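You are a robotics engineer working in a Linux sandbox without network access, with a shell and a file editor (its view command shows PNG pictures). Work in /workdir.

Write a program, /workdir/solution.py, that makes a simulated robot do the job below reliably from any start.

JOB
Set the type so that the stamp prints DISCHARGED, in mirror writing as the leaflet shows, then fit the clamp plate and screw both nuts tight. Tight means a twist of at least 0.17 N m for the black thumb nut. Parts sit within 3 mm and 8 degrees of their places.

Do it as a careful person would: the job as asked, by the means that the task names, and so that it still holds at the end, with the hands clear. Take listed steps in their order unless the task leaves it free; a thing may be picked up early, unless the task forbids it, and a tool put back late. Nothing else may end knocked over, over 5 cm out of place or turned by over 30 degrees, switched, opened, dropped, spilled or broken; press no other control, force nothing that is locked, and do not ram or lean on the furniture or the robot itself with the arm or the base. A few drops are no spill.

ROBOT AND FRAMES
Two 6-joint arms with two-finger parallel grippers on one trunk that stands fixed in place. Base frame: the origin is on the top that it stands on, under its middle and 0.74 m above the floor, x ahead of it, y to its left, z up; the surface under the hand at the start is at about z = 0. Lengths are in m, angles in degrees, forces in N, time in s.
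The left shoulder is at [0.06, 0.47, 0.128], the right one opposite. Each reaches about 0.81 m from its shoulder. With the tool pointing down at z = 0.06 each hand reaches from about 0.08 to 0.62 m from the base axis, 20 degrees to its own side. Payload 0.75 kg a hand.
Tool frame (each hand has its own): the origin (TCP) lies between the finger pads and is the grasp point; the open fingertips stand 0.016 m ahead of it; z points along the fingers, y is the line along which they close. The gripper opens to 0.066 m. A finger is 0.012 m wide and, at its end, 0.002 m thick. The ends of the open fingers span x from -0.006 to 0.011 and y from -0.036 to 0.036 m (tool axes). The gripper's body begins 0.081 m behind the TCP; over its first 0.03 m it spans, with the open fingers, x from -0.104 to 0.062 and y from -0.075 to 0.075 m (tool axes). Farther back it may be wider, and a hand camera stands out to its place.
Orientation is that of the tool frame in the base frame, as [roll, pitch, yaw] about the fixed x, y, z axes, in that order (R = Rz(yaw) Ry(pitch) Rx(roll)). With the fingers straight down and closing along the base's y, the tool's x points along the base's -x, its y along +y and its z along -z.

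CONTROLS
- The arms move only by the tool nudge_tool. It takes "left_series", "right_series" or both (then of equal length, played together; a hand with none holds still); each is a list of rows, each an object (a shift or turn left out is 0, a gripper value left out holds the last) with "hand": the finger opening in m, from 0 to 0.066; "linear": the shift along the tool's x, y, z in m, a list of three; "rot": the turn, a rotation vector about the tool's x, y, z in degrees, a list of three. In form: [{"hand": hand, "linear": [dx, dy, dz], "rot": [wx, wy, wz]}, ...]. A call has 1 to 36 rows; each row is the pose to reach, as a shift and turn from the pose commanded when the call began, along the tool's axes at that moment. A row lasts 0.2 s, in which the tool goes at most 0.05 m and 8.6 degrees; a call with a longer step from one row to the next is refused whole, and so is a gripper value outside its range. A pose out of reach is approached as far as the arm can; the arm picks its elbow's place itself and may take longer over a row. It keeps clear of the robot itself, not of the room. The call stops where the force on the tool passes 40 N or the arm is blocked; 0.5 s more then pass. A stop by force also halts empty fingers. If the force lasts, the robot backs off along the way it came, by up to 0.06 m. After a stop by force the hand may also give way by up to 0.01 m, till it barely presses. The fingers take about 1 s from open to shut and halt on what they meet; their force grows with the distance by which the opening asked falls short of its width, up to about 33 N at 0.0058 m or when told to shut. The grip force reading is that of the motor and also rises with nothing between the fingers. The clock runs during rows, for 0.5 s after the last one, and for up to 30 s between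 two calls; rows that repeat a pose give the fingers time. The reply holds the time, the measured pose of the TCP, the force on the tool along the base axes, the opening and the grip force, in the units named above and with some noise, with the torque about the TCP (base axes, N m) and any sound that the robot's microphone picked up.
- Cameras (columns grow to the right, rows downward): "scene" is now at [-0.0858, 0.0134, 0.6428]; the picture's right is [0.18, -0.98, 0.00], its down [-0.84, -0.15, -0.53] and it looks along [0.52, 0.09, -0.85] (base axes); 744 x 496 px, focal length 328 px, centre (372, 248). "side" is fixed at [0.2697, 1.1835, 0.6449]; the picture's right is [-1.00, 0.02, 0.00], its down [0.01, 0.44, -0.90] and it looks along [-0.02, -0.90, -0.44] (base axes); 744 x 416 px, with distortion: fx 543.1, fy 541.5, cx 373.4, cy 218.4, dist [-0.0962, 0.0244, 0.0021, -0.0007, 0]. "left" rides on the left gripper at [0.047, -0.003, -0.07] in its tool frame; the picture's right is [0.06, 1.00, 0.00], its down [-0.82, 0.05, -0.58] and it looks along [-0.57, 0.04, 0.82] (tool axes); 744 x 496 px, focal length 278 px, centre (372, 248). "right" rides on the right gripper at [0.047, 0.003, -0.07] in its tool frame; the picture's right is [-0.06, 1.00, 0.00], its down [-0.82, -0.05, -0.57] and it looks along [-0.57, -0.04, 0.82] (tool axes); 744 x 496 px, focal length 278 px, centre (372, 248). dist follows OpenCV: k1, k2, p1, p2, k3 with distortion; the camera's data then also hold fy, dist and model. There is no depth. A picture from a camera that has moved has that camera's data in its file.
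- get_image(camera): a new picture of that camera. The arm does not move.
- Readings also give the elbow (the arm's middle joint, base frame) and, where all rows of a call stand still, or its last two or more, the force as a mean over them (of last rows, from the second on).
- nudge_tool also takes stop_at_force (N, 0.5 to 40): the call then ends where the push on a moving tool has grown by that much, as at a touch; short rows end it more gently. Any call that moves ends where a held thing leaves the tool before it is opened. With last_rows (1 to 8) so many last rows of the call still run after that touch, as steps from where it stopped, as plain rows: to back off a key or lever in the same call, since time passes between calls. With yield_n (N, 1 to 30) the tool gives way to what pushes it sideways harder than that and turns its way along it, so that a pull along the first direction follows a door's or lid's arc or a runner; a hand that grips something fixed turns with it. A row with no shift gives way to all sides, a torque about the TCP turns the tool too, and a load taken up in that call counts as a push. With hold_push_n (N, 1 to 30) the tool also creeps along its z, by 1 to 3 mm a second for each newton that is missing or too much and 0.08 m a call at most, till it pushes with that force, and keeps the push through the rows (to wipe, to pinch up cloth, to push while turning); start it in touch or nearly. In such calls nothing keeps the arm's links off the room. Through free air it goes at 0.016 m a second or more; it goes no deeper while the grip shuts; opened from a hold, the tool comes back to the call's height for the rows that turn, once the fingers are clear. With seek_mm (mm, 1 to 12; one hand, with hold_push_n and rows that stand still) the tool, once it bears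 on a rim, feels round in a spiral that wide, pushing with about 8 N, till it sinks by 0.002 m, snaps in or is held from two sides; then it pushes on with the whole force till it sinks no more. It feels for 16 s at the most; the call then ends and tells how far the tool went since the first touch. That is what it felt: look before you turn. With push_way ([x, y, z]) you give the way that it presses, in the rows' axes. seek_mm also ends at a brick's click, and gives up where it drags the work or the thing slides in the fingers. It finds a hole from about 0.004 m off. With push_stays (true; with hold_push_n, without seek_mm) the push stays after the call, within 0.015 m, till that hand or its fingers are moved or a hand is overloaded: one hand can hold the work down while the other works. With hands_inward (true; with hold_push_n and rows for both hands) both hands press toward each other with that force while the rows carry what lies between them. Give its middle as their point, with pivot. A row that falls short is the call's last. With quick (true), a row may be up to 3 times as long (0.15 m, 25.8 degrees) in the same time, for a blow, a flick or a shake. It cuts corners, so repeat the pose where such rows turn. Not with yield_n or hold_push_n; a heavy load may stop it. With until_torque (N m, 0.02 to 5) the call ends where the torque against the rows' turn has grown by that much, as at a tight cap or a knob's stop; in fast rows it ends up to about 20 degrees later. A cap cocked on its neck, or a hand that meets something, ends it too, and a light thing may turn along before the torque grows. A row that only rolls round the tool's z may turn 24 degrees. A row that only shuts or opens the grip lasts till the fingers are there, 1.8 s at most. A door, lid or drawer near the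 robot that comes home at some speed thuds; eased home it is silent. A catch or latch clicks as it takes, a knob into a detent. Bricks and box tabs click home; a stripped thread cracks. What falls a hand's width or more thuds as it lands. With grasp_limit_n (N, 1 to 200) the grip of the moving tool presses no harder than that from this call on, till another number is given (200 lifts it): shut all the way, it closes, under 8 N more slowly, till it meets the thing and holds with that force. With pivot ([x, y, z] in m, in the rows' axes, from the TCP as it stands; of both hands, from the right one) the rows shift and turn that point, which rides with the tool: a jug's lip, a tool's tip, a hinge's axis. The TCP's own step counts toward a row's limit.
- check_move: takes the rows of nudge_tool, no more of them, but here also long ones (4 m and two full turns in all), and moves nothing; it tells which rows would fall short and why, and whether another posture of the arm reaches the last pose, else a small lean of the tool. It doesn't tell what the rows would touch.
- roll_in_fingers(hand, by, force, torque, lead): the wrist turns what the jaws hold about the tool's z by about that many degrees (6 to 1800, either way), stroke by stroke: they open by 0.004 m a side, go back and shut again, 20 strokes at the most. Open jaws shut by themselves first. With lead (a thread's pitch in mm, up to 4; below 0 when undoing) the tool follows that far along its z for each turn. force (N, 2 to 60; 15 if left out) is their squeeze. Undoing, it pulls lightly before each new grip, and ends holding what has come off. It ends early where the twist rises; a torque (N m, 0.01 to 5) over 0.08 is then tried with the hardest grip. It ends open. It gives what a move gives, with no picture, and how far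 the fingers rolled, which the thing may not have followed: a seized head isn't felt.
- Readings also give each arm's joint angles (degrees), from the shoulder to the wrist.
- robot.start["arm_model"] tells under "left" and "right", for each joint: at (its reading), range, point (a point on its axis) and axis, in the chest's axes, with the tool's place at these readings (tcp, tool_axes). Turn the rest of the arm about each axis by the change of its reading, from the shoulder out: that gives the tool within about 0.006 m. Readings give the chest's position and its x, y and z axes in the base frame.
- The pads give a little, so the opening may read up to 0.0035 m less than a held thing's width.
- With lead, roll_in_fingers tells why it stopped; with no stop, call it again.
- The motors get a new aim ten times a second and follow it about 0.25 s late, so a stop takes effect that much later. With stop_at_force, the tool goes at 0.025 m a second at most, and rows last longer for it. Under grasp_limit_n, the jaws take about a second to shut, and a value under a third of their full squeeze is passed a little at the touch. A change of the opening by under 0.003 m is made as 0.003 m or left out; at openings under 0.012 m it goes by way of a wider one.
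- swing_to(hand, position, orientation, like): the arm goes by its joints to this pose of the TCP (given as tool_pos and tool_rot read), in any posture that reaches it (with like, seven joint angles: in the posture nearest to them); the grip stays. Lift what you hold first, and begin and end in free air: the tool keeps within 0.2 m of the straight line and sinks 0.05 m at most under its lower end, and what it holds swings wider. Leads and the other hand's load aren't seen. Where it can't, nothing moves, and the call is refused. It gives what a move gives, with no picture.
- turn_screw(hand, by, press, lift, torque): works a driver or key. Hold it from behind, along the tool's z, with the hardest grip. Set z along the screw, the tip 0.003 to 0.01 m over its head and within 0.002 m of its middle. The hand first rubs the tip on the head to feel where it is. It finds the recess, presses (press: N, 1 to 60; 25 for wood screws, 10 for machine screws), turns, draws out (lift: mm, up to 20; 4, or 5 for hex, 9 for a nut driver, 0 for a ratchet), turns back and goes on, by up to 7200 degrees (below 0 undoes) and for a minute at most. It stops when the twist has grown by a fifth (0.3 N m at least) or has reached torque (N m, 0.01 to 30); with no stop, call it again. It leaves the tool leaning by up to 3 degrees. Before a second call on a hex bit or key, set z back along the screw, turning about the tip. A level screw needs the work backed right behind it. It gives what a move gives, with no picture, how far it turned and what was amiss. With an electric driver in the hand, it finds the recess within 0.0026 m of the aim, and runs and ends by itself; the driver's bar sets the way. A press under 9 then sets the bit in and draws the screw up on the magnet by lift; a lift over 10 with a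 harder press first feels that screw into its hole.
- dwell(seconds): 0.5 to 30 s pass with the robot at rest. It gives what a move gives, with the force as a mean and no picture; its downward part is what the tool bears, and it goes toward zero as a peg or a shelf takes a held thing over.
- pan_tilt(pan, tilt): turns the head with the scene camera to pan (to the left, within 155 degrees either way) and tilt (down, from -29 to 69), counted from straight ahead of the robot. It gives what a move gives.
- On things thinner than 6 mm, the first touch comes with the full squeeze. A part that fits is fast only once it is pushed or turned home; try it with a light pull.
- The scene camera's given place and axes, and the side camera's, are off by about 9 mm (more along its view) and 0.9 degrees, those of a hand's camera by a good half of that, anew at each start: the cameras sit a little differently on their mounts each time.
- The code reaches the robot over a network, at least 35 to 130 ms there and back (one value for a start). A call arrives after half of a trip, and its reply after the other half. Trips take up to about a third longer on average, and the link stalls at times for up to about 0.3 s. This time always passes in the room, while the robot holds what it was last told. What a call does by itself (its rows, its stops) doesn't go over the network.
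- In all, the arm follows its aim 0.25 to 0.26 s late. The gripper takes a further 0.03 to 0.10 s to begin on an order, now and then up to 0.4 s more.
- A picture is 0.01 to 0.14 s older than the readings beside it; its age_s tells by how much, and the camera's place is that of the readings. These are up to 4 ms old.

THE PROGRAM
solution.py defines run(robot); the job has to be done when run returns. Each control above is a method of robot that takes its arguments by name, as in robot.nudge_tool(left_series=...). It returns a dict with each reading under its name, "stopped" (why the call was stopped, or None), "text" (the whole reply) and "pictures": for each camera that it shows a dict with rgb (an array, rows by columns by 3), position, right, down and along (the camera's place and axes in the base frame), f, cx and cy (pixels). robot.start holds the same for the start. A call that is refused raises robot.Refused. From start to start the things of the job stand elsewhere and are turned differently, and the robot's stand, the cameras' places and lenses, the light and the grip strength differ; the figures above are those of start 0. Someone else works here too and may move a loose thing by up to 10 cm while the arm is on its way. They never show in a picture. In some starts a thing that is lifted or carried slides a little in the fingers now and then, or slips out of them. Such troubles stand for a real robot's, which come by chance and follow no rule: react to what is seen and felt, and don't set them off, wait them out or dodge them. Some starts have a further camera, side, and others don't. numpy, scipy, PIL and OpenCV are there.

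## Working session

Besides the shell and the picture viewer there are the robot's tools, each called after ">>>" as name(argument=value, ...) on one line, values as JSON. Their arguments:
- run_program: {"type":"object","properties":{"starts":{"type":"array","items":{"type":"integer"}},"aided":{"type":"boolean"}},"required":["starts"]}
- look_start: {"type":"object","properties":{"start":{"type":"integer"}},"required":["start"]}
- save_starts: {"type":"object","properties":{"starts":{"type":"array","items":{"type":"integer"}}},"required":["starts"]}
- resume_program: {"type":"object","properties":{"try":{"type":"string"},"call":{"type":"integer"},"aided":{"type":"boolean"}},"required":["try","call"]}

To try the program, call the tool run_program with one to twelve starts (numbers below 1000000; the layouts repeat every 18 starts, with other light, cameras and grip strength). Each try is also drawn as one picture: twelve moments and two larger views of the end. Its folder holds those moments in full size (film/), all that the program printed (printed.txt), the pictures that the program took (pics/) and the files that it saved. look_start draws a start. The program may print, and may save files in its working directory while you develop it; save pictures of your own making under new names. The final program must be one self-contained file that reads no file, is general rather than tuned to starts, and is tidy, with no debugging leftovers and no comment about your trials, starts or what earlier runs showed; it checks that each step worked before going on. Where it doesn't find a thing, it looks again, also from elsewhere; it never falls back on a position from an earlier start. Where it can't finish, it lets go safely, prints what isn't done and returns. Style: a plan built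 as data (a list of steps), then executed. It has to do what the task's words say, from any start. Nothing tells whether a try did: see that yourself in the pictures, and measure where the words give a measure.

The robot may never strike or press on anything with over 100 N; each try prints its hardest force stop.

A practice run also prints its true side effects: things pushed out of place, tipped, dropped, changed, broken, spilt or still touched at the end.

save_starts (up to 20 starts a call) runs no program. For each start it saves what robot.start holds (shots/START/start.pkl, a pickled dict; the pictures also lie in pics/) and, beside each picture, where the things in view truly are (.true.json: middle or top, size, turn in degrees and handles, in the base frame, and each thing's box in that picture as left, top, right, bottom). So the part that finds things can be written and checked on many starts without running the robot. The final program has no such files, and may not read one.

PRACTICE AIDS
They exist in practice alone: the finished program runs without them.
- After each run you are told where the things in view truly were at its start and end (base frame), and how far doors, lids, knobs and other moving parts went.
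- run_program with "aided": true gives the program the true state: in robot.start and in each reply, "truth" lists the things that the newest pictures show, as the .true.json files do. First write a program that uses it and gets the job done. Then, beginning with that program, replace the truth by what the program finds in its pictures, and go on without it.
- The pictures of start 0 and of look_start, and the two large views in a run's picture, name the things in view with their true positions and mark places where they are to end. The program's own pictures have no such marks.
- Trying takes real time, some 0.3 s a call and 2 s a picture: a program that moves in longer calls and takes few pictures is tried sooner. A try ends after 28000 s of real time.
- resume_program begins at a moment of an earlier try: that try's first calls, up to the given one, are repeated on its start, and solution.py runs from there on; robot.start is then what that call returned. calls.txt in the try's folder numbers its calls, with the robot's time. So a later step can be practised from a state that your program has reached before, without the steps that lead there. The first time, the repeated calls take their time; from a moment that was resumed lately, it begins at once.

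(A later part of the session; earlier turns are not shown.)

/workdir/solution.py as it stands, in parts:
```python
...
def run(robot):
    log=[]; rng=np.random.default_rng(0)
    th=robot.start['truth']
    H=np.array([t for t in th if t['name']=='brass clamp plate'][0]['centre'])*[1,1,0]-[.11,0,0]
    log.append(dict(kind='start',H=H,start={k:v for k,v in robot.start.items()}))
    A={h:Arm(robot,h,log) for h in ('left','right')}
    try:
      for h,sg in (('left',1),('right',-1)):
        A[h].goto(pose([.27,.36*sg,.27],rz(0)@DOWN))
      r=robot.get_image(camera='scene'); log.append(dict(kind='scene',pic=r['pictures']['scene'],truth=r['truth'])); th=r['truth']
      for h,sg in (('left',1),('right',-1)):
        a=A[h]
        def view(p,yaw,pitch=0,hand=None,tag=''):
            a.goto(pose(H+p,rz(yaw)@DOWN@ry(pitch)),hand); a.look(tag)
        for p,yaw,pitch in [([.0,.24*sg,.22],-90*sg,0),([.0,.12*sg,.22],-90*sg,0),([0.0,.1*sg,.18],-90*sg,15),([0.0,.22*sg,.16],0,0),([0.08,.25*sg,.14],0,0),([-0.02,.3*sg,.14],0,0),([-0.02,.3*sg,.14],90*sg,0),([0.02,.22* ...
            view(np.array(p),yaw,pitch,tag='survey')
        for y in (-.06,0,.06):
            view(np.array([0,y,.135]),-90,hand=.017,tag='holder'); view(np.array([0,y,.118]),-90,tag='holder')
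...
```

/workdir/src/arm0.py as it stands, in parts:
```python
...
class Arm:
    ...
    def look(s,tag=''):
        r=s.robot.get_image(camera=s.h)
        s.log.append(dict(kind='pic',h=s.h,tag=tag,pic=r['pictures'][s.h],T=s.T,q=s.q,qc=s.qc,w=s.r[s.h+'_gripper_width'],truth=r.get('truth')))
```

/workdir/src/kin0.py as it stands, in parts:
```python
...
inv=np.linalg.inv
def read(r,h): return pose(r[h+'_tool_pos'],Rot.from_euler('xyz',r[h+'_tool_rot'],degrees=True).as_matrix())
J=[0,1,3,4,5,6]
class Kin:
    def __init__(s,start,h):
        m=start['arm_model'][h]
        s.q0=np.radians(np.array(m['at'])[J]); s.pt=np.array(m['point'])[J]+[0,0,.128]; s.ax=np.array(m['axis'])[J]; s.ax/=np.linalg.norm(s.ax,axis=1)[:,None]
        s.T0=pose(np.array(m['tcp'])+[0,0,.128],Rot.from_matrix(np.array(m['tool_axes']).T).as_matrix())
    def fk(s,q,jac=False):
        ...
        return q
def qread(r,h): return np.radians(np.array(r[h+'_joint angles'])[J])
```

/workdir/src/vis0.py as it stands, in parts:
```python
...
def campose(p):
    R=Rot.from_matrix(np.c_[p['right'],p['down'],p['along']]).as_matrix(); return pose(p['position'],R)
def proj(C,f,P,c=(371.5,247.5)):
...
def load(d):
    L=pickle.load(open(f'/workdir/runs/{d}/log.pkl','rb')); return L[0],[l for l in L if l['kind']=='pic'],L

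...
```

```bash
cd /workdir; mkdir -p parts; cat > parts/a_geometry.py <<'E'
"""Sets the stamp's type to DISCHARGED, fits the clamp plate and screws both nuts tight.

Lengths are in mm. Poses are 4 x 4 matrices in the board frame: its origin lies on the table under the
middle of the holder, x points to the leaflet, y along the holder to the robot's left, z up.
The arms' readings are some degrees off, so each arm first calibrates itself against the board's edges
with its own camera. Every loose part is then found, taken and placed by what the hand cameras show.
"""
import itertools

import cv2
import numpy as np
from numpy.linalg import inv, norm
from scipy.spatial.transform import Rotation

WORD = "DISCHARGED"
SIDES = ("left", "right")

BOARD_TOP = 10.0
BOARD_X, BOARD_Y = (-115.0, 155.0), 330.0
POCKETS = [(x, s * y) for x in (45, -55) for y in (180, 235, 290) for s in (1, -1)]
SLOT_PITCH, SLOT_FLOOR, SLOT_RIM = 13.48, 72.0, 80.2
STUD_Y, COLLAR_TOP, STUD_TOP = 98.0, 81.2, 95.0
FINGER_TIP = 15.25
DOWN = np.diag([-1.0, 1.0, -1.0, 1.0])


class Failed(Exception):
    """A step, or one attempt at it, did not work."""


# ---------------------------------------------------------------- poses

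def shift(x=0.0, y=0.0, z=0.0):
    pose = np.eye(4)
    pose[:3, 3] = x, y, z
    return pose


def exp6(twist):
    """The pose for a shift and a rotation vector."""
    pose = shift(*twist[:3])
    pose[:3, :3] = cv2.Rodrigues(np.array(twist[3:], float))[0]
    return pose


def log6(pose):
    return np.r_[pose[:3, 3], Rotation.from_matrix(pose[:3, :3]).as_rotvec()]


def turn(x=0.0, y=0.0, z=0.0):
    """The pose for a rotation vector in degrees."""
    return exp6(np.radians([0, 0, 0, x, y, z]))


def frame(origin, axes):
    pose = shift(*origin)
    pose[:3, :3] = Rotation.from_matrix(np.transpose(axes)).as_matrix()
    return pose


def apply(pose, points):
    return np.asarray(points, float) @ pose[:3, :3].T + pose[:3, 3]


def skew(v):
    return np.array([[0, -v[2], v[1]], [v[2], 0, -v[0]], [-v[1], v[0], 0]])


def adjoint(pose):
    """Carries a twist from the pose's own frame into the frame that it is given in."""
    carry = np.kron(np.eye(2), pose[:3, :3])
    carry[:3, 3:] = skew(pose[:3, 3]) @ pose[:3, :3]
    return carry


def spread(mm, degrees):
    """A covariance of twists from standard deviations, one for all three axes or one for each."""
    return np.diag(np.r_[np.ones(3) * mm, np.ones(3) * np.radians(degrees)] ** 2)


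def heading(pose, axis=0):
    return np.degrees(np.arctan2(pose[1, axis], pose[0, axis]))


def lean(pose):
    """The angle in degrees between the pose's z and the vertical."""
    return np.degrees(np.arccos(np.clip(pose[2, 2], -1, 1)))


def wrap(degrees, period=360):
    return (degrees + period / 2) % period - period / 2
E
cat > parts/b_vision.py <<'E'


# ---------------------------------------------------------------- edge models and pictures

def box(x, y, z, paint=1):
    return [min(x), min(y), min(z), max(x), max(y), max(z), paint]


def line(start, end, count):
    """Sample points and their tangents along a straight edge."""
    start, end = np.array(start, float), np.array(end, float)
    points = start + (end - start) * (np.arange(count)[:, None] + 0.5) / count
    return np.c_[points, np.tile((end - start) / norm(end - start), (count, 1))]


def ring(x, y, z, radius, count=12):
    angle = np.arange(count) * 2 * np.pi / count
    cos, sin = np.cos(angle), np.sin(angle)
    return np.c_[x + radius * cos, y + radius * sin, z + 0 * cos, -sin, cos, 0 * cos]


def hidden(boxes, eye, points):
    """Which of the points lie behind one of the boxes."""
    ray = eye - points
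    ray = np.where(abs(ray) < 1e-6, 1e-6, ray)[:, None]
    near = (boxes[:, :3] + 0.05 - points[:, None]) / ray
    far = (boxes[:, 3:6] - 0.05 - points[:, None]) / ray
    enter, leave = np.minimum(near, far).max(2), np.maximum(near, far).min(2)
    return ((enter < leave) & (leave > 0) & (enter < 1)).any(1)


class Solid:
    """A thing made of boxes, with sample points on its creases, its paint borders and further curves."""

    def __init__(self, boxes, curves=(), step=3.0):
        self.boxes = np.array(boxes, float).reshape(-1, 7)
        samples = np.vstack([self.creases(step), *curves])
        self.points, self.tangents = samples[:, :3], samples[:, 3:]

    def creases(self, step):
        samples = [np.zeros((0, 6))]
        for corners, axis, i, j in itertools.product(self.boxes, range(3), (0, 3), (0, 3)):
            start = np.roll([corners[axis], corners[(axis + 1) % 3 + i], corners[(axis + 2) % 3 + j]], axis)
            length = corners[axis + 3] - corners[axis]
            if length > 1.3 * step:
                count = int(length / (step if length < 200 else 2 * step))
                samples.append(line(start, start + np.eye(3)[axis] * length, count))
        samples = np.vstack(samples)
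        u, v = (0.3 * np.roll(samples[:, 3:], k, 1) for k in (1, 2))
        around = [samples[:, None, :3] + (a * u + b * v)[:, None] for a in (1, -1) for b in (1, -1)]
        paints = np.sort([(((p > self.boxes[:, :3]) & (p < self.boxes[:, 3:6])).all(2) * self.boxes[:, 6])
                          .max(1, initial=0) for p in around], 0)
        filled = (paints > 0).sum(0)
        samples = samples[(filled % 2 == 1) | ((filled == 2) & (paints[2] != paints[3]))]
        return samples[np.unique(np.round(samples[:, :3] / 0.8), axis=0, return_index=True)[1]]


def board_solid():
    boxes = [box(BOARD_X, (-BOARD_Y, BOARD_Y), (0, 9.9)), box((-107.5, 147.5), (-322.5, 322.5), (9, 10), 2),
             box((-20.7, 20.7), (-111.8, 111.8), (56, 66), 3), box((-18.8, 18.8), (-109.7, 109.7), (66, 71.8), 5)]
    for (x, y), s in itertools.product(POCKETS, (1, -1)):
        boxes += [box((x + s * 11.9, x + s * 14.6), (y - 9.1, y + 9.1), (10, 13)),
                  box((x - 11.9, x + 11.9), (y + s * 6.4, y + s * 9.1), (10, 13))]
    for s in (1, -1):
        boxes += [box((-29.8, 29.8), (s * 73.2, s * 116.7), (10, 56)),
                  box((-21.7, 21.7), (s * 112.7, s * 116.7), (56, 63.7)),
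                  box((21.7, 29.8), (s * 73.2, s * 116.7), (56, 63.7)),
                  box((-21.7, -29.8), (s * 73.2, s * 116.7), (56, 63.7)),
                  box((s * 11.8, s * 15.6), (-70, 70), (71.8, SLOT_RIM), 4)]
    boxes += [box((-11.8, 11.8), (k * SLOT_PITCH - 0.65, k * SLOT_PITCH + 0.65), (71.8, 79.8), 6) for k in range(-5, 6)]
    return Solid(boxes, [ring(0, s * STUD_Y, z, r) for s in (1, -1) for z, r in ((COLLAR_TOP, 7.9), (STUD_TOP, 2))])


def finger_solid(opening):
    """The outline of both fingers as their own camera sees it, in the tool frame."""
    edges = (((9.64, 4.01, 10), (14.05, 13.78, -12), 12), ((8, 0, FINGER_TIP), (-1, 0, FINGER_TIP), 8),
             ((-3.11, 0.49, 10), (-23.13, 6.07, -45), 20))
    return Solid([], [line(*((x, s * (y + opening / 2), z) for x, y, z in ends), count)
                      for *ends, count in edges for s in (1, -1)])


BOARD = board_solid()
FINGER_SHADE = [(8.6, 0, FINGER_TIP), (9, 1.7, FINGER_TIP), (17, 20, -27), (21, 32, -28), (26, 160, -28),
                (-60, 160, -70), (-36, 6, -70), (-23, 5.5, -45), (-1.2, 0, FINGER_TIP)]


class View:
    """A picture with its camera's pose."""

    def __init__(self, rgb, focal, pose):
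        self.rgb, self.focal, self.pose = rgb, focal, pose
        self.size = np.array(rgb.shape[1::-1])
        self.free = np.ones(rgb.shape[:2], np.uint8)
        smooth = cv2.GaussianBlur(rgb.astype(np.float32), (0, 0), 0.7)
        vivid = 2 * smooth - smooth.mean(2, keepdims=True)
        self.gradient = [cv2.Sobel(vivid, -1, 1 - k, k, ksize=1) / 2 for k in (0, 1)]
        self.edge_maps = {}

    def project(self, points):
        return self.pixels(apply(inv(self.pose), points))

    def pixels(self, local):
        return local[..., :2] / np.maximum(local[..., 2:], 1) * self.focal + (self.size - 1) / 2

    def on_level(self, pixel, z):
        """The point at height z that a pixel shows."""
        ray = self.pose[:3, :3] @ np.r_[pixel - (self.size - 1) / 2, self.focal]
        return self.pose[:3, 3] + ray * (z - self.pose[2, 3]) / min(ray[2], -1e-3)

    def shows(self, pixels):
        inside = ((pixels > 4) & (pixels < self.size - 5)).all(-1)
        column, row = np.moveaxis(np.clip(pixels, 0, self.size - 1).astype(int), -1, 0)
        return inside & (self.free[row, column] > 0)

    def cover(self, outline, margin=4):
        """Leaves the polygon out of all later measurements."""
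        corners = [np.round(outline).astype(np.int32)]
        cv2.fillPoly(self.free, corners, 0)
        cv2.polylines(self.free, corners, True, 0, 2 * margin)

    def edges(self, solid, pose):
        """The solid's visible edge samples: their points, pixels and normals in the picture."""
        to_camera = inv(self.pose) @ pose
        local = apply(to_camera, solid.points)
        pixels = self.pixels(local)
        along = self.pixels(local + solid.tangents @ to_camera[:3, :3].T) - pixels
        length = norm(along, axis=1)
        keep = np.flatnonzero((local[:, 2] > 20) & self.shows(pixels) & (length * local[:, 2] > 0.3 * self.focal))
        keep = keep[~hidden(solid.boxes, inv(to_camera)[:3, 3], solid.points[keep])]
        normals = along[keep, ::-1] / length[keep, None] * (1, -1)
        cells = np.round(np.c_[pixels[keep] / 2, abs(normals[:, 0]) * 1.5]) @ (4096, 4, 1)
        apart = np.unique(cells, return_index=True)[1]
        return solid.points[keep[apart]], pixels[keep[apart]], normals[apart]

    def peaks(self, pixels, normals, reach):
        """Offsets and weights of the strongest edges that cross each normal."""
        step = 0.5 if reach < 8 else 1.0
        offsets = np.arange(-reach, reach + 0.01, step)
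        tangents = normals[:, ::-1] * (-1, 1)
        grid = (pixels[:, None, None] + offsets[:, None, None] * normals[:, None, None]
                + np.arange(-2, 3)[:, None] * tangents[:, None, None]).astype(np.float32)
        gx, gy = (cv2.remap(g, grid.reshape(len(pixels), -1, 2), None, cv2.INTER_LINEAR)
                  .reshape(len(pixels), -1, 5, 3).mean(2) for g in self.gradient)
        across, along = (np.sqrt(((gx * d[:, :1, None] + gy * d[:, 1:, None]) ** 2).mean(2))
                         for d in (normals, tangents))
        before, here, after = across[:, :-2], across[:, 1:-1], across[:, 2:]
        strength = np.maximum(here - 1.5 * along[:, 1:-1], 0) * ((here > before) & (here >= after))
        place = offsets[1:-1] + step / 2 * (before - after) / np.minimum(before - 2 * here + after, -1e-6)
        best = np.argsort(-strength, 1)[:, :4]
        strength, place = (np.take_along_axis(a, best, 1) for a in (strength, place))
        weight = strength ** 2 / (strength ** 2 + 36) * np.sqrt(strength / (strength[:, :1] + 1e-6))
        return np.where(strength > 0, place, 0), weight

    def edge_map(self, blur):
        """How much of an edge there is near each pixel, for eight directions."""
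        if blur not in self.edge_maps:
            gx, gy = self.gradient
            xx, xy, yy = (gx * gx).mean(2), (gx * gy).mean(2), (gy * gy).mean(2)
            maps = []
            for angle in np.arange(8) * np.pi / 8:
                cos, sin = np.float32([np.cos(angle), np.sin(angle)])
                across = np.maximum(xx * cos * cos + 2 * xy * cos * sin + yy * sin * sin, 0)
                edge = np.maximum(np.sqrt(across) - 1.5 * np.sqrt(np.maximum(xx + yy - across, 0)), 0) ** 2
                edge = edge / (edge + 36) * self.free
                maps.append(cv2.GaussianBlur(edge, (0, 0), blur) - cv2.GaussianBlur(edge, (0, 0), 4 * blur))
            self.edge_maps[blur] = np.array(maps)
        return self.edge_maps[blur]


def scan(solid, view, pose, moves, blur=2):
    """The best of the poses move @ pose by the edges under the solid's outline, with its score."""
    points, _, normals = view.edges(solid, pose)
    if len(points) < 10:
        return -1.0, pose
    some = slice(None, None, 1 + len(points) // 300)
    direction = np.round(np.arctan2(normals[some, 1], normals[some, 0]) / np.pi * 8).astype(int) % 8
    to_camera = (inv(view.pose) @ moves @ pose).astype(np.float32)
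    local = points[some].astype(np.float32) @ to_camera[:, :3, :3].transpose(0, 2, 1) + to_camera[:, None, :3, 3]
    pixels = np.clip(view.pixels(local) + 0.5, 0, view.size - 1).astype(int)
    scores = view.edge_map(blur)[direction, pixels[..., 1], pixels[..., 0]].mean(1)
    return scores.max(), moves[scores.argmax()] @ pose


def shifts(*ranges):
    """All shifts of a grid, as an array of poses."""
    grid = np.stack(np.meshgrid(*ranges), -1).reshape(-1, 3)
    moves = np.tile(np.eye(4), (len(grid), 1, 1))
    moves[:, :3, 3] = grid
    return moves


WIDE = ((16, 6), (12, 4), (8, 3), (4, 1.5), (3, 0.8), (3, 0.6))
NEAR, FINE = WIDE[2:], WIDE[3:]


def fit(sightings, pose, covariance, stages=NEAR, expected=None):
    """Moves a pose till the edges of each (solid, view) lie on those in the picture.

    Gives the pose, the share of edges that were found, and the information that the pictures hold on it.
    """
    expected = pose if expected is None else expected
    prior = inv(covariance)
    for reach, sigma in stages:
        rows = []
        for solid, view in sightings:
            points, pixels, normals = view.edges(solid, pose)
            if len(points):
                to_camera = inv(view.pose) @ pose
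                local = apply(to_camera, points)
                slope = np.c_[normals, -(normals * local[:, :2]).sum(1) / local[:, 2]] * view.focal / local[:, 2:]
                slope = slope @ to_camera[:3, :3]
                rows.append((np.c_[slope, np.cross(points, slope)], *view.peaks(pixels, normals, reach)))
        if sum(len(row[0]) for row in rows) < 10:
            return pose, 0.0, np.zeros((6, 6))
        jacobian, places, weights = (np.vstack(column) for column in zip(*rows))
        twist, pull = np.zeros(6), prior @ log6(inv(pose) @ expected)
        for _ in range(8):
            match = weights * np.exp(-0.5 * ((places - (jacobian @ twist)[:, None]) / sigma) ** 2)
            match /= match.sum(1, keepdims=True) + 0.15
            found, trust = match.sum(1), 0.1 / sigma ** 2
            information = trust * jacobian.T @ (jacobian * found[:, None])
            twist = np.linalg.solve(information + prior, trust * jacobian.T @ (match * places).sum(1) + pull)
        pose = pose @ exp6(twist)
    return pose, found.mean(), information


def lock_board(view):
    """Finds the board in a hand camera's picture whose pose may be several degrees off."""
    def about_camera(move):
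        return view.pose @ move @ inv(view.pose)

    angles = np.arange(-9, 9.1, 0.5)
    moves = about_camera(np.array([turn(x, y) for x in angles for y in angles]))
    guesses = [scan(BOARD, view, about_camera(shift(z=z) @ turn(z=roll)), moves)
               for roll in range(-6, 7, 2) for z in (-18, 0, 18)]
    guesses.sort(key=lambda guess: -guess[0])
    return max((fit([(BOARD, view)], guess, spread(40, 6), WIDE) for _, guess in guesses[:4]), key=lambda f: f[1])


def board_in_scene(picture):
    """The board's pose in the robot's base frame from the scene camera, with its score."""
    camera = frame(1000 * np.array(picture["position"]), [picture[k] for k in ("right", "down", "along")])
    view = View(picture["rgb"], picture["f"], camera)
    moves = shifts(np.arange(-150, 151, 5), np.arange(-150, 151, 5), 0)
    guesses = [scan(BOARD, view, shift(260, 20) @ turn(z=yaw), moves) for yaw in range(-24, 25, 2)]
    guesses.sort(key=lambda guess: -guess[0])
    return max((fit([(BOARD, view)], guess, spread(10, 1)) for _, guess in guesses[:3]), key=lambda f: f[1])[:2]
E
cat > parts/c_arm.py <<'E'


# ---------------------------------------------------------------- one arm

JOINTS = [0, 1, 3, 4, 5, 6]
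CAMERA_NOISE = spread((0.4, 0.4, 0.6), (0.2, 0.2, 0.12))
JOINT_NOISE = np.radians([0.12, 0.2, 0.2, 0.15, 0.15, 0.2])
TRAVEL_Z = 165.0


class Arm:
    """An arm with its camera. The true tool pose is base @ chain(readings + offsets)."""

    def __init__(self, robot, side):
        self.robot, self.side = robot, side
        model, chest = robot.start["arm_model"][side], np.array(robot.start["chest position"])
        self.rest = np.radians(model["at"])[JOINTS]
        self.limits = np.radians(model["range"])[JOINTS].T
        self.pivots = 1000 * (np.array(model["point"])[JOINTS] + chest)
        self.axes = np.array([axis / norm(axis) for axis in np.array(model["axis"])[JOINTS]])
        self.rest_pose = frame(1000 * (model["tcp"] + chest), model["tool_axes"])
        self.base, self.offsets = np.eye(4), np.zeros(6)
        self.read(robot.start)
        picture = robot.start["pictures"][side]
        camera = frame(1000 * np.array(picture["position"]), [picture[k] for k in ("right", "down", "along")])
        self.mount = inv(self.chain(self.q)[0]) @ camera
        self.mount_prior = self.mount, inv(spread(6, 0.7))
        self.base_prior = self.base
        self.sightings, self.finger_sightings = [], []
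        self.command = self.aim = None
        self.sag = np.zeros(6)

    # kinematics

    def chain(self, q):
        """The tool pose for these joint angles, and each joint's twist in the tool frame."""
        pose, twists = np.eye(4), []
        for axis, pivot, angle in zip(self.axes, self.pivots, q - self.rest):
            direction = pose[:3, :3] @ axis
            twists.append(np.r_[skew(apply(pose, pivot)) @ direction, direction])
            joint = exp6(np.r_[0, 0, 0, axis * angle])
            joint[:3, 3] = pivot - joint[:3, :3] @ pivot
            pose = pose @ joint
        pose = pose @ self.rest_pose
        return pose, adjoint(inv(pose)) @ np.transpose(twists)

    def unchain(self, pose, q):
        """The joint angles near q for a tool pose, or None."""
        for _ in range(25):
            reached, jacobian = self.chain(q)
            step = np.linalg.lstsq(jacobian, log6(inv(reached) @ pose), rcond=None)[0]
            q = q + step * min(1.0, 0.4 / (abs(step).max() + 1e-12))
            if abs(step).max() < 1e-5:
                return q
        return None

    def tool_at(self, q):
        return self.base @ self.chain(q + self.offsets)[0]

    @property
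    def tool(self):
        return self.tool_at(self.q)

    @property
    def shoulder(self):
        return apply(self.base, self.pivots[1])

    def solve(self, pose, margin=4.0):
        """The joint readings for a tool pose with the elbow up and well bent, or None."""
        local = inv(self.base) @ pose
        way = local[:3, 3] - 200 * local[:3, 2] - self.pivots[1]
        if norm(way) > 590:
            return None
        seed = np.array([np.arctan2(way[1], way[0]) * self.axes[0, 2], 0.3, 1.4, 0, 1.3, 0])
        seed[5] = log6(inv(self.chain(seed)[0]) @ local)[5] * self.chain(seed)[1][5, 5]
        q = self.unchain(local, seed)
        if q is None:
            return None
        q = wrap(q - self.offsets, 2 * np.pi)
        inside = (q > self.limits[0] + np.radians(margin)) & (q < self.limits[1] - np.radians(margin))
        return q if inside.all() and abs(q[3]) < 1.5 and q[4] > 0.2 else None

    # moving

    def read(self, reply):
        def reading(name):
            return np.array(reply[f"{self.side}_{name}"], float)

        pose = shift(*1000 * reading("tool_pos"))
        pose[:3, :3] = Rotation.from_euler("xyz", reading("tool_rot"), degrees=True).as_matrix()
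        angles = np.radians(reading("joint angles"))[JOINTS]
        finer = self.unchain(pose, angles)
        self.q = finer if finer is not None and abs(finer - angles).max() < 0.01 else angles
        self.opening = 1000 * float(reading("gripper_width"))
        self.force = self.base[:3, :3] @ reading("wrist_force")
        self.reply = reply
        return reply

    def slack(self, q):
        """How far each joint hangs from its command, and how far friction holds it back."""
        reach = norm((self.chain(q)[0][:3, 3] - self.pivots[1])[:2]) / 1000
        return (np.radians([0, 2.3 * reach - 0.1, 0.55, 0, 0, 0]) + self.sag,
                np.radians([0.3, 0.1 + 1.4 * reach, 0.5, 0.18, 0.2, 0.38]))

    def synchronise(self):
        """Commands the pose that the arm is in, in free air, so that the rows' origin is known."""
        self.aim = self.q - self.slack(self.q)[0]
        self.aim = np.clip(self.aim, self.limits[0] + 0.01, self.limits[1] - 0.01)
        self.command = self.chain(self.aim)[0]
        orientation = Rotation.from_matrix(self.command[:3, :3]).as_euler("xyz", degrees=True)
        self.read(self.robot.swing_to(hand=self.side, position=(self.command[:3, 3] / 1000).tolist(),
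                                      orientation=orientation.tolist(),
                                      like=np.insert(np.degrees(self.aim), 2, 0).tolist()))

    def play(self, aims, opening=None, **options):
        """Sends joint commands as rows."""
        for first in range(0, len(aims), 36):
            poses = [self.chain(aim)[0] for aim in aims[first:first + 36]]
            steps = [log6(inv(self.command) @ pose) for pose in poses]
            rows = [{"linear": (s[:3] / 1000).tolist(), "rot": np.degrees(s[3:]).tolist()} for s in steps]
            if opening is not None:
                rows[0]["hand"] = float(np.clip(opening, 0, 66)) / 1000
            reply = self.read(self.robot.nudge_tool(**{f"{self.side}_series": rows}, **options))
            self.command, self.aim = poses[-1], aims[first:first + 36][-1]
            if reply["stopped"]:
                self.aim = self.q - self.slack(self.q)[0]
                self.command = self.chain(self.aim)[0]
                return reply["stopped"]
        return None

    def path(self, start, end, step):
        """Joint readings from start to end, the tool going evenly in height and in distance from the shoulder."""
        ends = np.array([self.tool_at(q)[:3, 3] - self.shoulder for q in (start, end)])
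        radii = norm(ends[:, :2], axis=1)
        bearings = np.unwrap(np.arctan2(ends[:, 1], ends[:, 0]))
        length = norm([np.diff(radii), np.diff(ends[:, 2]), np.diff(bearings) * radii.max()])
        swing = norm(self.chain(start)[1][3:] @ (end - start)) + 0.3 * abs(end - start)[[0, 3]].sum()
        count = int(max(length / step, swing / np.radians(min(step, 6)))) + 1
        readings = []
        for share in np.arange(1, count + 1) / count:
            q = start + (end - start) * share
            radius, bearing, height = (np.interp(share, (0, 1), v) for v in (radii, bearings, ends[:, 2]))
            pose = self.tool_at(q)
            pose[:3, 3] = self.shoulder + (radius * np.cos(bearing), radius * np.sin(bearing), height)
            exact = self.unchain(inv(self.base) @ pose, q + self.offsets)
            readings.append(q if exact is None else exact - self.offsets)
        return readings

    def follow(self, readings, opening=None, **options):
        """Leads the joints through these readings, each commanded ahead by its friction."""
        aims = []
        for before, q in zip([self.q] + readings, readings):
            hang, friction = self.slack(q)
            aims.append(q - hang + friction * np.clip((q - before) * len(readings) / np.radians(0.08), -1, 1))
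        if opening is not None:
            aims += aims[-1:] * (2 + int(abs(opening - self.opening) / 12) - len(aims))
        return self.play(aims, opening, **options)

    def move(self, *poses, step=25.0, opening=None):
        """Moves through free air, through each of the poses."""
        readings = [self.q]
        for pose in poses:
            q = self.solve(pose, margin=0.5)
            if q is None:
                raise Failed(f"a pose is out of the {self.side} arm's reach")
            readings += self.path(readings[-1], q, step)
        stopped = self.follow(readings[1:], opening)
        if stopped or norm(self.tool[:3, 3] - poses[-1][:3, 3]) > 15:
            raise Failed(f"the {self.side} arm did not get through: {stopped}")

    def travel(self, pose, opening=None):
        """Moves to a pose by way of a height at which everything on the board is passed over."""
        here = self.tool
        if norm(log6(inv(here) @ pose) * (1, 1, 1, 100, 100, 100)) < 30:
            return self.move(pose, opening=opening)
        over = [shift(z=TRAVEL_Z - end[2, 3]) @ end for end in (here, pose) if end[2, 3] < TRAVEL_Z - 5]
        return self.move(*over, pose, opening=opening)

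    def settle(self, pose, mm=(0.5, 0.5, 1.0), degrees=1.0, point=(0, 0, 0), tries=8):
        """Brings a point of the tool within these tolerances of where the pose has it, moving few joints."""
        weights = 1 / np.sqrt(np.diag(spread(mm, degrees)))
        goal = pose @ shift(*point)
        for attempt in range(tries + 1):
            error = weights * log6(inv(self.tool @ shift(*point)) @ goal)
            if abs(error).max() < 1 or attempt == tries:
                return abs(error).max() < 1
            jacobian = weights[:, None] * (adjoint(inv(shift(*point))) @ self.chain(self.q + self.offsets)[1])
            choices = []
            for moving in list(itertools.product((False, True), repeat=6))[1:]:
                part = jacobian * moving
                change = np.linalg.lstsq(part, error, rcond=1e-6)[0]
                choices.append((norm(error - part @ change) ** 2 + 0.2 * norm(part * JOINT_NOISE) ** 2, change))
            change = min(choices, key=lambda choice: choice[0])[1]
            hang, friction = self.slack(self.q)
            aim = self.q + change - hang + friction * np.sign(np.round(change, 6))
            self.play([aim, aim])

    def grip(self, opening, **options):
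        """Moves only the fingers."""
        self.play([self.aim] * 4, opening, **options)
        return self.opening

    # looking

    def snap(self):
        picture = self.robot.get_image(camera=self.side)["pictures"][self.side]
        view = View(picture["rgb"], picture["f"], self.tool @ self.mount)
        view.q, view.opening = self.q, self.opening
        return view

    def place(self, view, lost=False):
        """Masks the fingers and corrects the view's pose, and the calibration, by the board's edges."""
        tool = self.tool_at(view.q)
        view.pose = tool @ self.mount
        for s in (1, -1):
            view.cover(view.project(apply(tool, (FINGER_SHADE + np.array([0, view.opening / 2, 0])) * (1, s, 1))))
        carry = adjoint(view.pose)
        if lost:
            board, view.score, information = lock_board(view)
        else:
            jacobian = self.camera_jacobian(view.q)[1]
            doubt = carry @ (jacobian @ self.covariance @ jacobian.T + CAMERA_NOISE) @ carry.T
            board, view.score, information = fit([(BOARD, view)], np.eye(4), 2 * doubt,
                                                 WIDE if len(self.sightings) < 8 else NEAR)
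        if view.score > 0.5:
            view.pose = inv(board) @ view.pose
            information = inv(inv(carry.T @ information @ carry + 1e-4 * np.eye(6)) + CAMERA_NOISE)
            self.sightings.append((view.q, view.pose, information))
            self.calibrate()
        view.tool = view.pose @ inv(self.mount)
        return view

    def look(self):
        return self.place(self.snap())

    def camera_jacobian(self, q):
        """The camera's pose and its twists for changes of the base, the joint offsets and the mount."""
        pose, twists = self.chain(q + self.offsets)
        jacobian = np.c_[adjoint(inv(pose @ self.mount)), adjoint(inv(self.mount)) @ twists, np.eye(6)]
        return self.base @ pose @ self.mount, jacobian

    def calibrate(self):
        """Fits base, joint offsets and camera mount to all camera poses that were measured."""
        prior = np.zeros((18, 18))
        prior[:6, :6], prior[12:, 12:] = inv(spread((20, 20, 8), (0.7, 0.7, 1.5))), self.mount_prior[1]
        prior[6:12, 6:12] = np.eye(6) / np.radians(2.5) ** 2
        for lenience in (1e6, 1e4, 400, 50, 12, 12) if len(self.sightings) < 10 else (12,):
            total = prior.copy()
            pull = prior @ np.r_[log6(inv(self.base) @ self.base_prior), -self.offsets,
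                                 log6(inv(self.mount) @ self.mount_prior[0])]
            for q, camera, information in self.sightings[:30] + self.sightings[30:][-60:]:
                model, jacobian = self.camera_jacobian(q)
                miss = log6(inv(model) @ camera)
                weighted = jacobian.T @ information / (1 + miss @ information @ miss / lenience)
                total += weighted @ jacobian
                pull += weighted @ miss
            self.covariance = inv(total)
            change = self.covariance @ pull
            self.base, self.mount = self.base @ exp6(change[:6]), self.mount @ exp6(change[12:])
            self.offsets = self.offsets + change[6:12]

    def see_fingers(self, views):
        """Measures the camera's mount by the fingers' dark outline in pictures with one opening."""
        brightest = np.max([view.rgb for view in views], 0)
        outline = View(np.minimum(brightest.mean(2, keepdims=True), 130).repeat(3, 2), views[0].focal,
                       self.finger_sightings[0][1].pose if self.finger_sightings else self.mount)
        fingers = finger_solid(views[0].opening)
        self.finger_sightings.append((fingers, outline))
        guess = scan(fingers, outline, np.eye(4), shifts(*[np.arange(-16, 16.1, 1.3)] * 3))[1]
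        carry = adjoint(outline.pose)
        tool, score, information = fit(self.finger_sightings, guess, carry @ spread(6, 0.7) @ carry.T,
                                       expected=np.eye(4))
        if score > 0.6:
            self.mount = inv(tool) @ outline.pose
            self.mount_prior = self.mount, carry.T @ information @ carry + inv(spread(6, 0.7))
        return score > 0.6
E
cat > tools/build.py <<'E'
import glob,sys
src=''.join(open(f).read() for f in sorted(glob.glob('/workdir/parts/*.py')))
open('/workdir/src/stamp.py','w').write(src)
if 'final' in sys.argv: open('/workdir/solution.py','w').write(src)
E
python tools/build.py
cat > /tmp/t.py <<'E'
import sys,time,pickle,types; sys.path[:0]=['tools','src']
from stamp import *
np.set_printoptions(precision=2,suppress=True,linewidth=190)
ims=[]
for d in ('006_start10','007_start0','007_start4','007_start11'):
    A=pickle.load(open(f'runs/{d}/log.pkl','rb')); rob=types.SimpleNamespace(start=A[0]['start'])
    t=time.time(); B,sc=board_in_scene([l for l in A if l['kind']=='scene'][0]['pic']); print(d,B[:3,3]-A[0]['H']*1e3,heading(B),sc,time.time()-t)
    for h in SIDES:
        a=Arm(rob,h); a.base=a.base_prior=inv(shift(*B[:2,3])@turn(z=heading(B)))
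        L=[l for l in A if l['kind']=='pic' and l['h']==h]; V=[]
        for l in L:
            v=View(l['pic']['rgb'],277.8,None); v.q=l['q']; v.opening=l['w']*1e3; V.append(v)
        t=time.time(); ok=a.see_fingers(V[:4]); m1=a.mount; ok2=a.see_fingers(V[11:14]); print(h,ok,ok2,m1[:3,3],a.mount[:3,3],np.sqrt(np.diag(inv(a.mount_prior[1])))*[1,1,1,57,57,57],time.time()-t)
        t=time.time(); E=[]
        for i,v in enumerate(V):
            P=a.tool_at(v.q)@a.mount; a.place(v,lost=len(a.sightings)<3); E.append(norm(apply(inv(P)@v.pose,[0,0,100])-[0,0,100]))
        print('  ',np.array([v.score for v in V]).round(1)*10,'\n  ',np.array(E).round(1),a.mount[:3,3],time.time()-t)
        if len(ims)<6:
          for k in (0,13): ims.append((V[k].rgb[...,::-1]*np.where(V[k].free,1,.6)[...,None]+(1-V[k].free)[...,None]*[80,0,0]).astype(np.uint8))
from plot import grid
cv2.imwrite('v/a.png',cv2.resize(grid(ims,2),None,fx=.7,fy=.7))
E
OMP_NUM_THREADS=1 python /tmp/t.py
```

```text
006_start10 [-3.48 15.19  7.78] 0.22280600206082854 0.6990649725788499 2.6511356830596924
left True True [ 46.01  -4.92 -71.2 ] [ 46.01  -4.75 -71.2 ] [0.4  0.52 0.32 0.35 0.25 0.12] 0.38072848320007324
   [6. 6. 7. 7. 7. 7. 7. 7. 6. 7. 7. 7. 7. 6. 6. 6. 6. 7. 7. 7. 7. 7. 7. 7. 7. 7. 7. 7. 7. 7. 6.] 
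   [15.2  4.   0.6  1.2  0.5  0.7  1.2  0.6  0.5  0.5  0.7  0.5  0.5  0.4  0.6  0.8  0.7  0.7  0.7  0.6  0.4  0.2  0.9  0.9  0.6  0.5  0.2  0.2  0.1  0.4  0.5] [ 46.26  -4.51 -71.19] 9.084867238998413
right True True [ 44.     1.39 -65.84] [ 44.     1.34 -65.81] [0.37 0.47 0.28 0.32 0.23 0.11] 0.34947657585144043
   [7. 7. 7. 7. 7. 8. 7. 7. 7. 7. 7. 7. 7. 7. 7. 6. 6. 7. 8. 7. 8. 7. 7. 7. 7. 6. 8. 7. 7. 6. 7. 7. 7.] 
   [12.4  1.   0.5  1.8  0.8  0.5  0.3  0.5  0.7  0.5  0.2  0.5  0.3  0.3  0.3  0.5  0.2  0.5  0.9  0.6  1.   0.7  0.5  0.3  0.5  0.8  0.3  0.4  0.3  0.5  0.2  0.5  0.7] [ 44.17   1.17 -65.78] 9.18597412109375
007_start0 [-17.91  -9.65  11.69] -0.4093501327669137 0.6664876826021936 2.8666388988494873
left True True [ 55.03  -3.59 -78.7 ] [ 55.02  -3.36 -78.7 ] [0.49 0.6  0.38 0.41 0.3  0.15] 0.31459975242614746
   [7. 7. 7. 7. 8. 8. 8. 7. 7. 7. 7. 7. 7. 7. 7. 6. 7. 7. 8. 7. 8. 8. 7. 8. 7. 6. 8. 8. 7. 7. 8.] 
   [18.   2.1  0.5  1.2  0.5  0.3  0.4  0.4  0.5  0.5  0.3  0.6  0.5  0.3  0.3  0.3  0.4  0.3  1.   0.6  0.3  0.3  0.6  0.4  0.7  0.1  0.4  0.4  0.2  0.5  0.3] [ 55.32  -2.98 -78.8 ] 9.65505337715149
right True True [ 44.97   2.16 -67.23] [ 44.94   2.15 -67.25] [0.37 0.48 0.29 0.33 0.23 0.11] 0.3137166500091553
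   [7. 7. 7. 7. 7. 8. 7. 7. 7. 7. 7. 7. 7. 7. 7. 7. 6. 7. 8. 7. 7. 7. 7. 7. 7. 7. 7. 7. 8. 8. 7.] 
   [24.4  0.6  0.8  1.2  0.3  0.5  0.4  0.6  0.5  0.5  0.6  0.2  0.3  0.5  0.6  0.3  0.5  0.5  0.8  0.7  0.3  0.4  0.7  0.8  0.4  0.2  0.8  0.2  0.1  0.1  0.3] [ 44.97   2.06 -67.25] 8.831494569778442
007_start4 [2.04 6.53 8.74] 0.09457128354252424 0.6687432997334439 2.8079702854156494
left True True [ 39.65  -5.11 -67.06] [ 39.66  -4.98 -67.  ] [0.34 0.46 0.28 0.3  0.21 0.1 ] 0.3189370632171631
   [7. 7. 7. 7. 8. 7. 7. 7. 7. 7. 7. 7. 6. 6. 6. 6. 6. 6. 7. 7. 8. 8. 7. 7. 7. 7. 7. 7. 7. 6. 7.] 
   [3.6 1.9 0.6 0.7 0.8 0.4 0.6 0.5 0.3 0.5 0.7 0.5 0.2 0.4 0.2 0.8 0.3 0.4 0.4 0.4 0.7 0.4 1.1 0.4 0.6 0.3 0.5 0.2 0.6 0.6 1.3] [ 39.79  -4.72 -67.01] 9.487428188323975
right True True [ 49.14   5.62 -66.01] [ 49.11   5.61 -66.05] [0.4  0.5  0.29 0.35 0.25 0.12] 0.317493200302124
   [7. 7. 7. 8. 8. 8. 8. 8. 8. 7. 7. 7. 7. 7. 7. 7. 7. 7. 8. 8. 8. 7. 8. 8. 8. 7. 7. 7. 7. 7. 8. 8. 7.] 
   [6.8 3.2 1.1 1.4 0.3 0.4 0.3 0.3 0.5 0.2 0.2 0.4 0.5 0.6 0.8 0.8 0.4 0.4 0.6 0.7 0.6 0.3 0.5 0.4 0.2 0.3 1.1 1.1 0.4 0.5 0.2 0.4 0.9] [ 49.12   5.63 -66.01] 9.258780479431152
007_start11 [ 8.76  1.48 -5.15] 0.5410587411340955 0.5504616259887246 2.7416818141937256
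left True True [ 47.57  -3.96 -75.46] [ 47.51  -3.83 -75.53] [0.43 0.55 0.34 0.37 0.26 0.13] 0.3244459629058838
   [7. 7. 7. 7. 8. 8. 7. 7. 7. 7. 7. 7. 6. 6. 6. 6. 6. 7. 8. 7. 7. 7. 7. 7. 7. 7. 8. 8. 7. 7. 8.] 
   [17.5  1.5  0.3  1.2  1.   1.2  0.8  0.7  0.7  1.2  1.   3.   3.8  1.   0.3  0.8  1.2  0.6  0.6  0.7  0.2  0.1  0.7  0.8  0.4  0.7  0.3  0.3  0.4  0.5  0.7] [ 47.86  -3.73 -75.52] 9.326016902923584
right True True [ 44.7   -0.79 -70.18] [ 44.7   -0.83 -70.23] [0.38 0.5  0.3  0.34 0.24 0.12] 0.3042891025543213
   [7. 7. 7. 7. 7. 8. 8. 7. 7. 7. 7. 7. 7. 7. 6. 6. 6. 7. 8. 7. 8. 7. 7. 7. 6. 6. 7. 8. 8.] 
   [17.6  1.3  0.6  0.9  0.5  0.7  0.4  0.6  0.5  0.6  0.9  0.5  0.7  0.7  0.3  0.6  0.9  0.3  0.7  0.6  0.6  0.4  0.4  0.7  0.7  0.1  0.2  0.2  0.8] [ 44.88  -0.95 -70.18] 9.127077579498291
```

View /workdir/v/a.png

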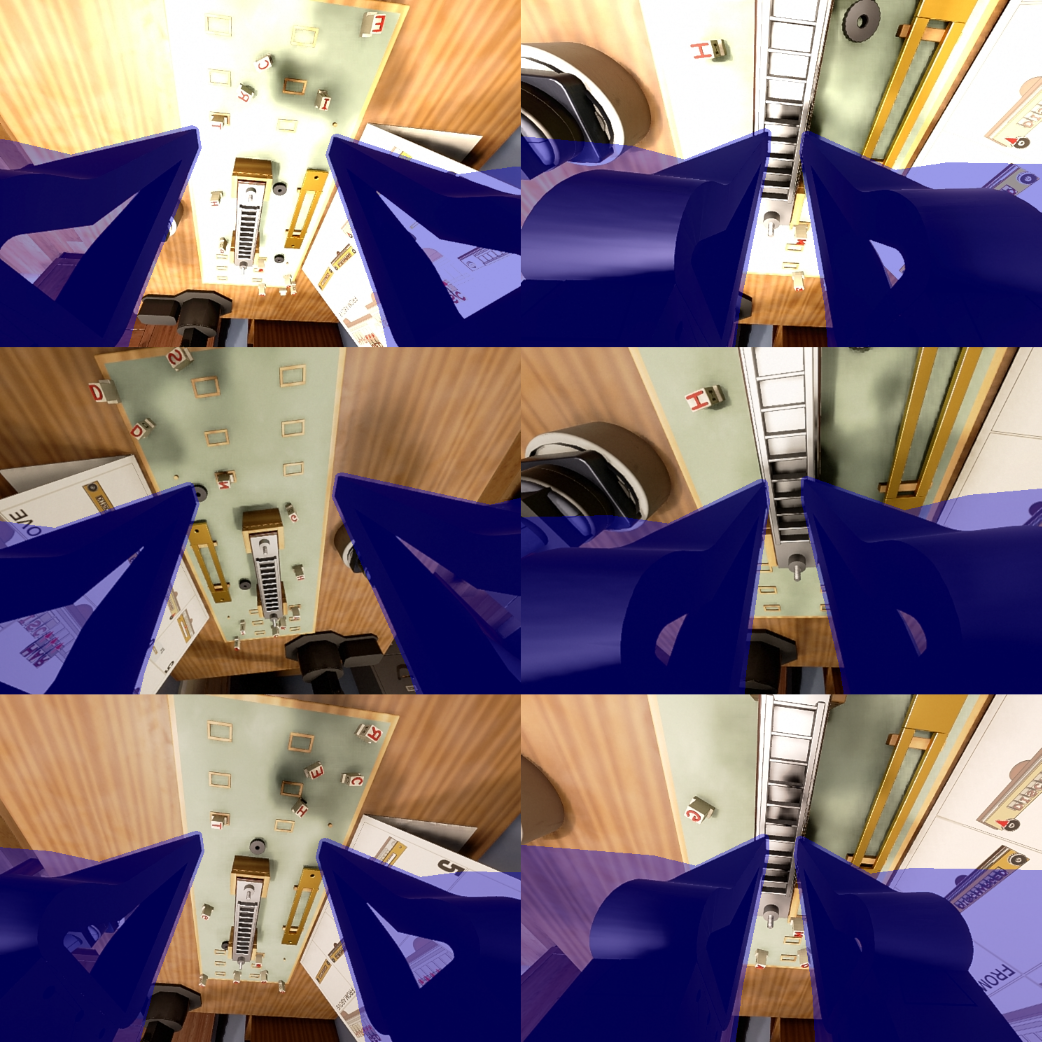

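```bash
cd /workdir; sed -i 's/(17, 20, -27), (21, 32, -28), (26, 160, -28),/(16.3, 19, -23.5), (16.5, 30, -28), (17, 160, -28),/' parts/b_vision.py; python tools/build.py
cat > src/dev.py <<'E'
import pickle,time,sys,traceback,cv2,numpy as np
import stamp
np.set_printoptions(precision=2,suppress=True,linewidth=190)
class Rec:
    def __init__(s,robot):
        s._r=robot; s.start=robot.start; s.Refused=robot.Refused; s.n=0; s.log=[]; s.truth={}; s.views=[]; s.tag=''
    def __getattr__(s,name):
        f=getattr(s._r,name)
        def call(**kw):
            s.n+=1
            r=f(**kw)
            if name=='get_image': s.last_truth=r.get('truth')
            s.log.append((s.n,name,{k:v for k,v in kw.items() if 'series' not in k},{k:v for k,v in r.items() if k not in('pictures','truth')}))
            return r
        return call
REC=None
_snap=stamp.Arm.snap
def snap(a):
    v=_snap(a); v.side=a.side; v.n=a.robot.n; v.tag=a.robot.tag; v.truth=a.robot.last_truth
    a.robot.views.append(v.__dict__)
    for d in a.robot.views[-40:-39]: d['old']=True
    return v
stamp.Arm.snap=snap
def dump(rec,**extra):
    V=[]
    for d in rec.views:
        d={k:v for k,v in d.items() if k not in('gradient','edge_maps','red')}
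        d['rgb']=cv2.imencode('.png',d['rgb'])[1]; d['free']=cv2.imencode('.png',d['free'])[1]; V.append(d)
    pickle.dump(dict(views=V,log=rec.log,start=rec.start,**extra),open('rec.pkl','wb'))
def view_of(d):
    v=stamp.View(cv2.imdecode(d['rgb'],-1),d['focal'],d['pose']); v.free=cv2.imdecode(d['free'],-1)
    for k in d:
        if k not in('rgb','free'): setattr(v,k,d[k])
    return v
def load(run): return pickle.load(open(f'/workdir/runs/{run}/rec.pkl','rb'))
E
cat > solution.py <<'E'
import sys; sys.path.insert(0,'/workdir/src')
from stamp import *
import dev
def hand(x,y,z,yaw=0,pitch=0): return shift(x,y,z)@turn(z=yaw)@DOWN@turn(y=pitch)
def run(robot):
    rob=dev.Rec(robot); extra={}
    try: go(rob,extra)
    finally: dev.dump(rob,**extra)
def go(rob,extra):
    A={h:Arm(rob,h) for h in SIDES}; S=dict(left=1,right=-1)
    for h,a in A.items(): a.synchronise(); a.move(hand(270,360*S[h],270))
    r=rob.get_image(camera='scene'); B,sc=board_in_scene(r['pictures']['scene']); th=r['truth']
    H=np.array([t for t in th if t['name']=='brass clamp plate'][0]['centre'])*[1e3,1e3,0]-[110,0,0]; extra['H']=H
    for h,a in A.items():
        s=S[h]; park=a.q; a.base=a.base_prior=inv(shift(*B[:2,3])@turn(z=heading(B))); V=[]
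        for p in (hand(0,240*s,220,-90*s),hand(0,120*s,220,-90*s),hand(0,220*s,190),hand(0,50*s,200,45*s)): a.travel(p); V.append(a.snap())
        a.see_fingers(V)
        for v in V: a.place(v,lost=len(a.sightings)<3)
        for p in (hand(0,60*s,140,-90),hand(0,0,130,-90)): a.travel(p,opening=30); V.append(a.look())
        a.see_fingers(V[-2:]); print(h,[round(v.score,2) for v in V],np.degrees(a.offsets))
        a.park=a.tool_at(park); a.travel(a.park)
    used=[]
    for k,c in enumerate(WORD):
        t=[t for t in th if t['name']==f'letter {c.lower()} slug' and t not in used][0]; used.append(t)
        p=np.array(t['centre'])*1e3-H; a=A['left' if p[1]>0 else 'right']
        slug=shift(p[0],p[1],10)@turn(z=t['yaw']+90); G=shift(z=33.25)@turn(z=-90)@DOWN; slot=shift(0,(k-4.5)*SLOT_PITCH,SLOT_FLOOR)
        if t['tilt'] or a.solve(slug@G) is None or a.solve(shift(z=80)@slot@G) is None or (abs(p[1])<140 and p[0]>0): print(c,'skip'); continue
        rob.tag=c+' hover'; a.travel(shift(z=60)@slug@G,opening=28); a.look()
        a.move(shift(z=22)@slug@G,step=8); n=rob.n; ok=a.settle(shift(z=22)@slug@G,mm=(.8,.8,2),degrees=1.5); a.look()
        a.move(slug@G,step=4); e1=log6(inv(slug@G)@a.tool); a.settle(slug@G,mm=(1,1,1),degrees=1.5); a.look(); f0=a.force; T0=a.tool
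        w=a.grip(0); print(c,a.side,'grasp',ok,rob.n-n,e1[:3],log6(inv(slug@G)@T0)[:3],log6(inv(T0)@a.tool)[:3],w,a.reply[a.side+'_gripper_force'])
        rob.tag=c+' held'; a.look()
        held=inv(a.tool)@slug; held[1,3]=0; held=shift(*held[:3,3])@turn(y=np.degrees(log6(held@G)[4]))@shift(z=-33.25)@inv(G)
        a.move(shift(z=30)@slug@G,step=8); a.look()
        goal=slot@inv(held); a.travel(shift(z=35)@goal); a.look()
        a.move(shift(z=11)@goal,step=4); n=rob.n; ok=a.settle(shift(z=11)@goal,mm=(.3,.4,1),degrees=1,point=held[:3,3]); print('   settle',ok,rob.n-n,(inv(slot)@a.tool@held)[:3,3],a.force); a.look()
        a.move(shift(z=-2)@goal,step=2); e=(inv(slot)@a.tool@held)[:3,3]; print('   down',e,a.force); a.look()
        if e[2]>4:
            r=a.play([a.aim]*3,hold_push_n=5,seek_mm=3); e=(inv(slot)@a.tool@held)[:3,3]; print('   seek',e,a.force,r,a.reply['text'][:300]); a.look()
            a.aim=a.q-a.slack(a.q)[0]; a.command=a.chain(a.aim)[0]
        rob.tag=c+' set'; a.grip(24); a.look(); a.move(shift(z=35)@a.tool,step=8); a.synchronise(); a.look(); a.travel(a.park)
E
```

```text
(no output)
```

>>> run_program(starts=[3], aided=true)

```text
start 3: the program ran to its end; ended at 223 s after 147 calls; force stops 0; side effects: none; picture: runs/008_start3/film.png
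truly, at the start (base frame, m): letter d slug middle [0.333, -0.331, 0.025], turned 39.0 degrees; letter i slug middle [0.332, 0.241, 0.025], turned -12.0 degrees; letter s slug middle [0.381, -0.321, 0.025], turned 125.0 degrees; letter c slug middle [0.344, 0.299, 0.025], turned 40.0 degrees; letter h slug middle [0.313, 0.119, 0.025], turned 76.0 degrees; letter a slug middle [0.364, -0.255, 0.025], turned -145.0 degrees; letter r slug middle [0.246, 0.265, 0.025], turned -70.0 degrees; letter g slug middle [0.29, -0.053, 0.025], turned -17.0 degrees; letter e slug middle [0.21, 0.294, 0.025], turned 50.0 degrees; letter d slug middle [0.317, -0.269, 0.025], turned -91.0 degrees; brass clamp plate middle [0.345, -0.025, 0.021], turned -90.0 degrees; black thumb nut middle [0.169, 0.036, 0.016], turned 69.0 degrees; black thumb nut middle [0.321, -0.171, 0.016], turned 142.0 degrees; stamp holder middle [0.235, -0.025, 0.053], turned -90.0 degrees; letter n slug middle [0.28, -0.205, 0.025], turned -90.0 degrees; stamp board middle [0.255, -0.025, 0.032], turned -90.0 degrees
truly, at the end (base frame, m): letter d slug middle [0.235, -0.085, 0.087], turned -90.0 degrees; letter i slug middle [0.332, 0.241, 0.025], turned -12.0 degrees; letter s slug middle [0.235, -0.058, 0.087], turned -90.0 degrees; letter c slug middle [0.344, 0.299, 0.025], turned 40.0 degrees; letter h slug middle [0.313, 0.119, 0.025], turned 77.0 degrees; letter a slug middle [0.364, -0.255, 0.025], turned -144.0 degrees; letter r slug middle [0.235, -0.005, 0.087], turned -90.0 degrees; letter g slug middle [0.29, -0.053, 0.025], turned -17.0 degrees; letter e slug middle [0.235, 0.022, 0.087], turned -90.0 degrees; letter d slug middle [0.317, -0.269, 0.025], turned -91.0 degrees; brass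 clamp plate middle [0.345, -0.025, 0.021], turned -90.0 degrees; black thumb nut middle [0.169, 0.036, 0.016], turned 69.0 degrees; black thumb nut middle [0.321, -0.171, 0.016], turned 142.0 degrees; letter n slug middle [0.28, -0.205, 0.025], turned -90.0 degrees; letter t slug middle [0.18, 0.155, 0.025], turned -90.0 degrees; stamp holder middle [0.235, -0.025, 0.053], turned -90.0 degrees
left [np.float64(0.69), np.float64(0.68), np.float64(0.72), np.float64(0.74), np.float64(0.65), np.float64(0.66)] [-1.03 -0.15  0.13  3.44 -0.08 -0.01]
right [np.float64(0.64), np.float64(0.59), np.float64(0.68), np.float64(0.68), np.float64(0.69), np.float64(0.65)] [ 1.12  0.16 -0.22 -3.71 -2.84 -0.43]
D right grasp True 4 [-0.28  0.26 -0.01] [-0.23  0.3   0.03] [-0.04  0.13  0.95] 14.8 25.4
   settle False 8 [ 0.33 -0.38 10.73] [-0.21 -1.91 -0.58]
   down [ 0.15  0.57 -0.16] [-0.43 -1.79 10.62]
I skip
S right grasp True 4 [-0.7  -0.66  0.78] [-0.7  -0.66  0.78] [ 0.5  -0.29  0.55] 14.8 24.7
   settle True 3 [ 0.03 -0.28 10.56] [ 0.81  1.08 -1.51]
   down [-0.47  0.11 -0.24] [-0.22 -1.6  10.22]
C skip
H skip
A skip
R left grasp True 4 [-0.82 -0.23  0.69] [-0.8  -0.19  0.73] [ 0.41 -1.    0.25] 14.8 24.9
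   settle False 8 [-0.07 -0.3  10.34] [ 1.61 -2.5   0.4 ]
   down [ 0.37 -0.05 -0.26] [ 0.59 -0.01  8.1 ]
G skip
E left grasp True 4 [0.21 0.16 0.42] [0.24 0.19 0.42] [-0.1   0.65  0.8 ] 14.8 24.7
   settle True 8 [-0.08  0.16 11.53] [-0.2  0.8 -0.8]
   down [ 0.02 -0.23 -0.16] [0.39 1.09 9.  ]
D skip
```

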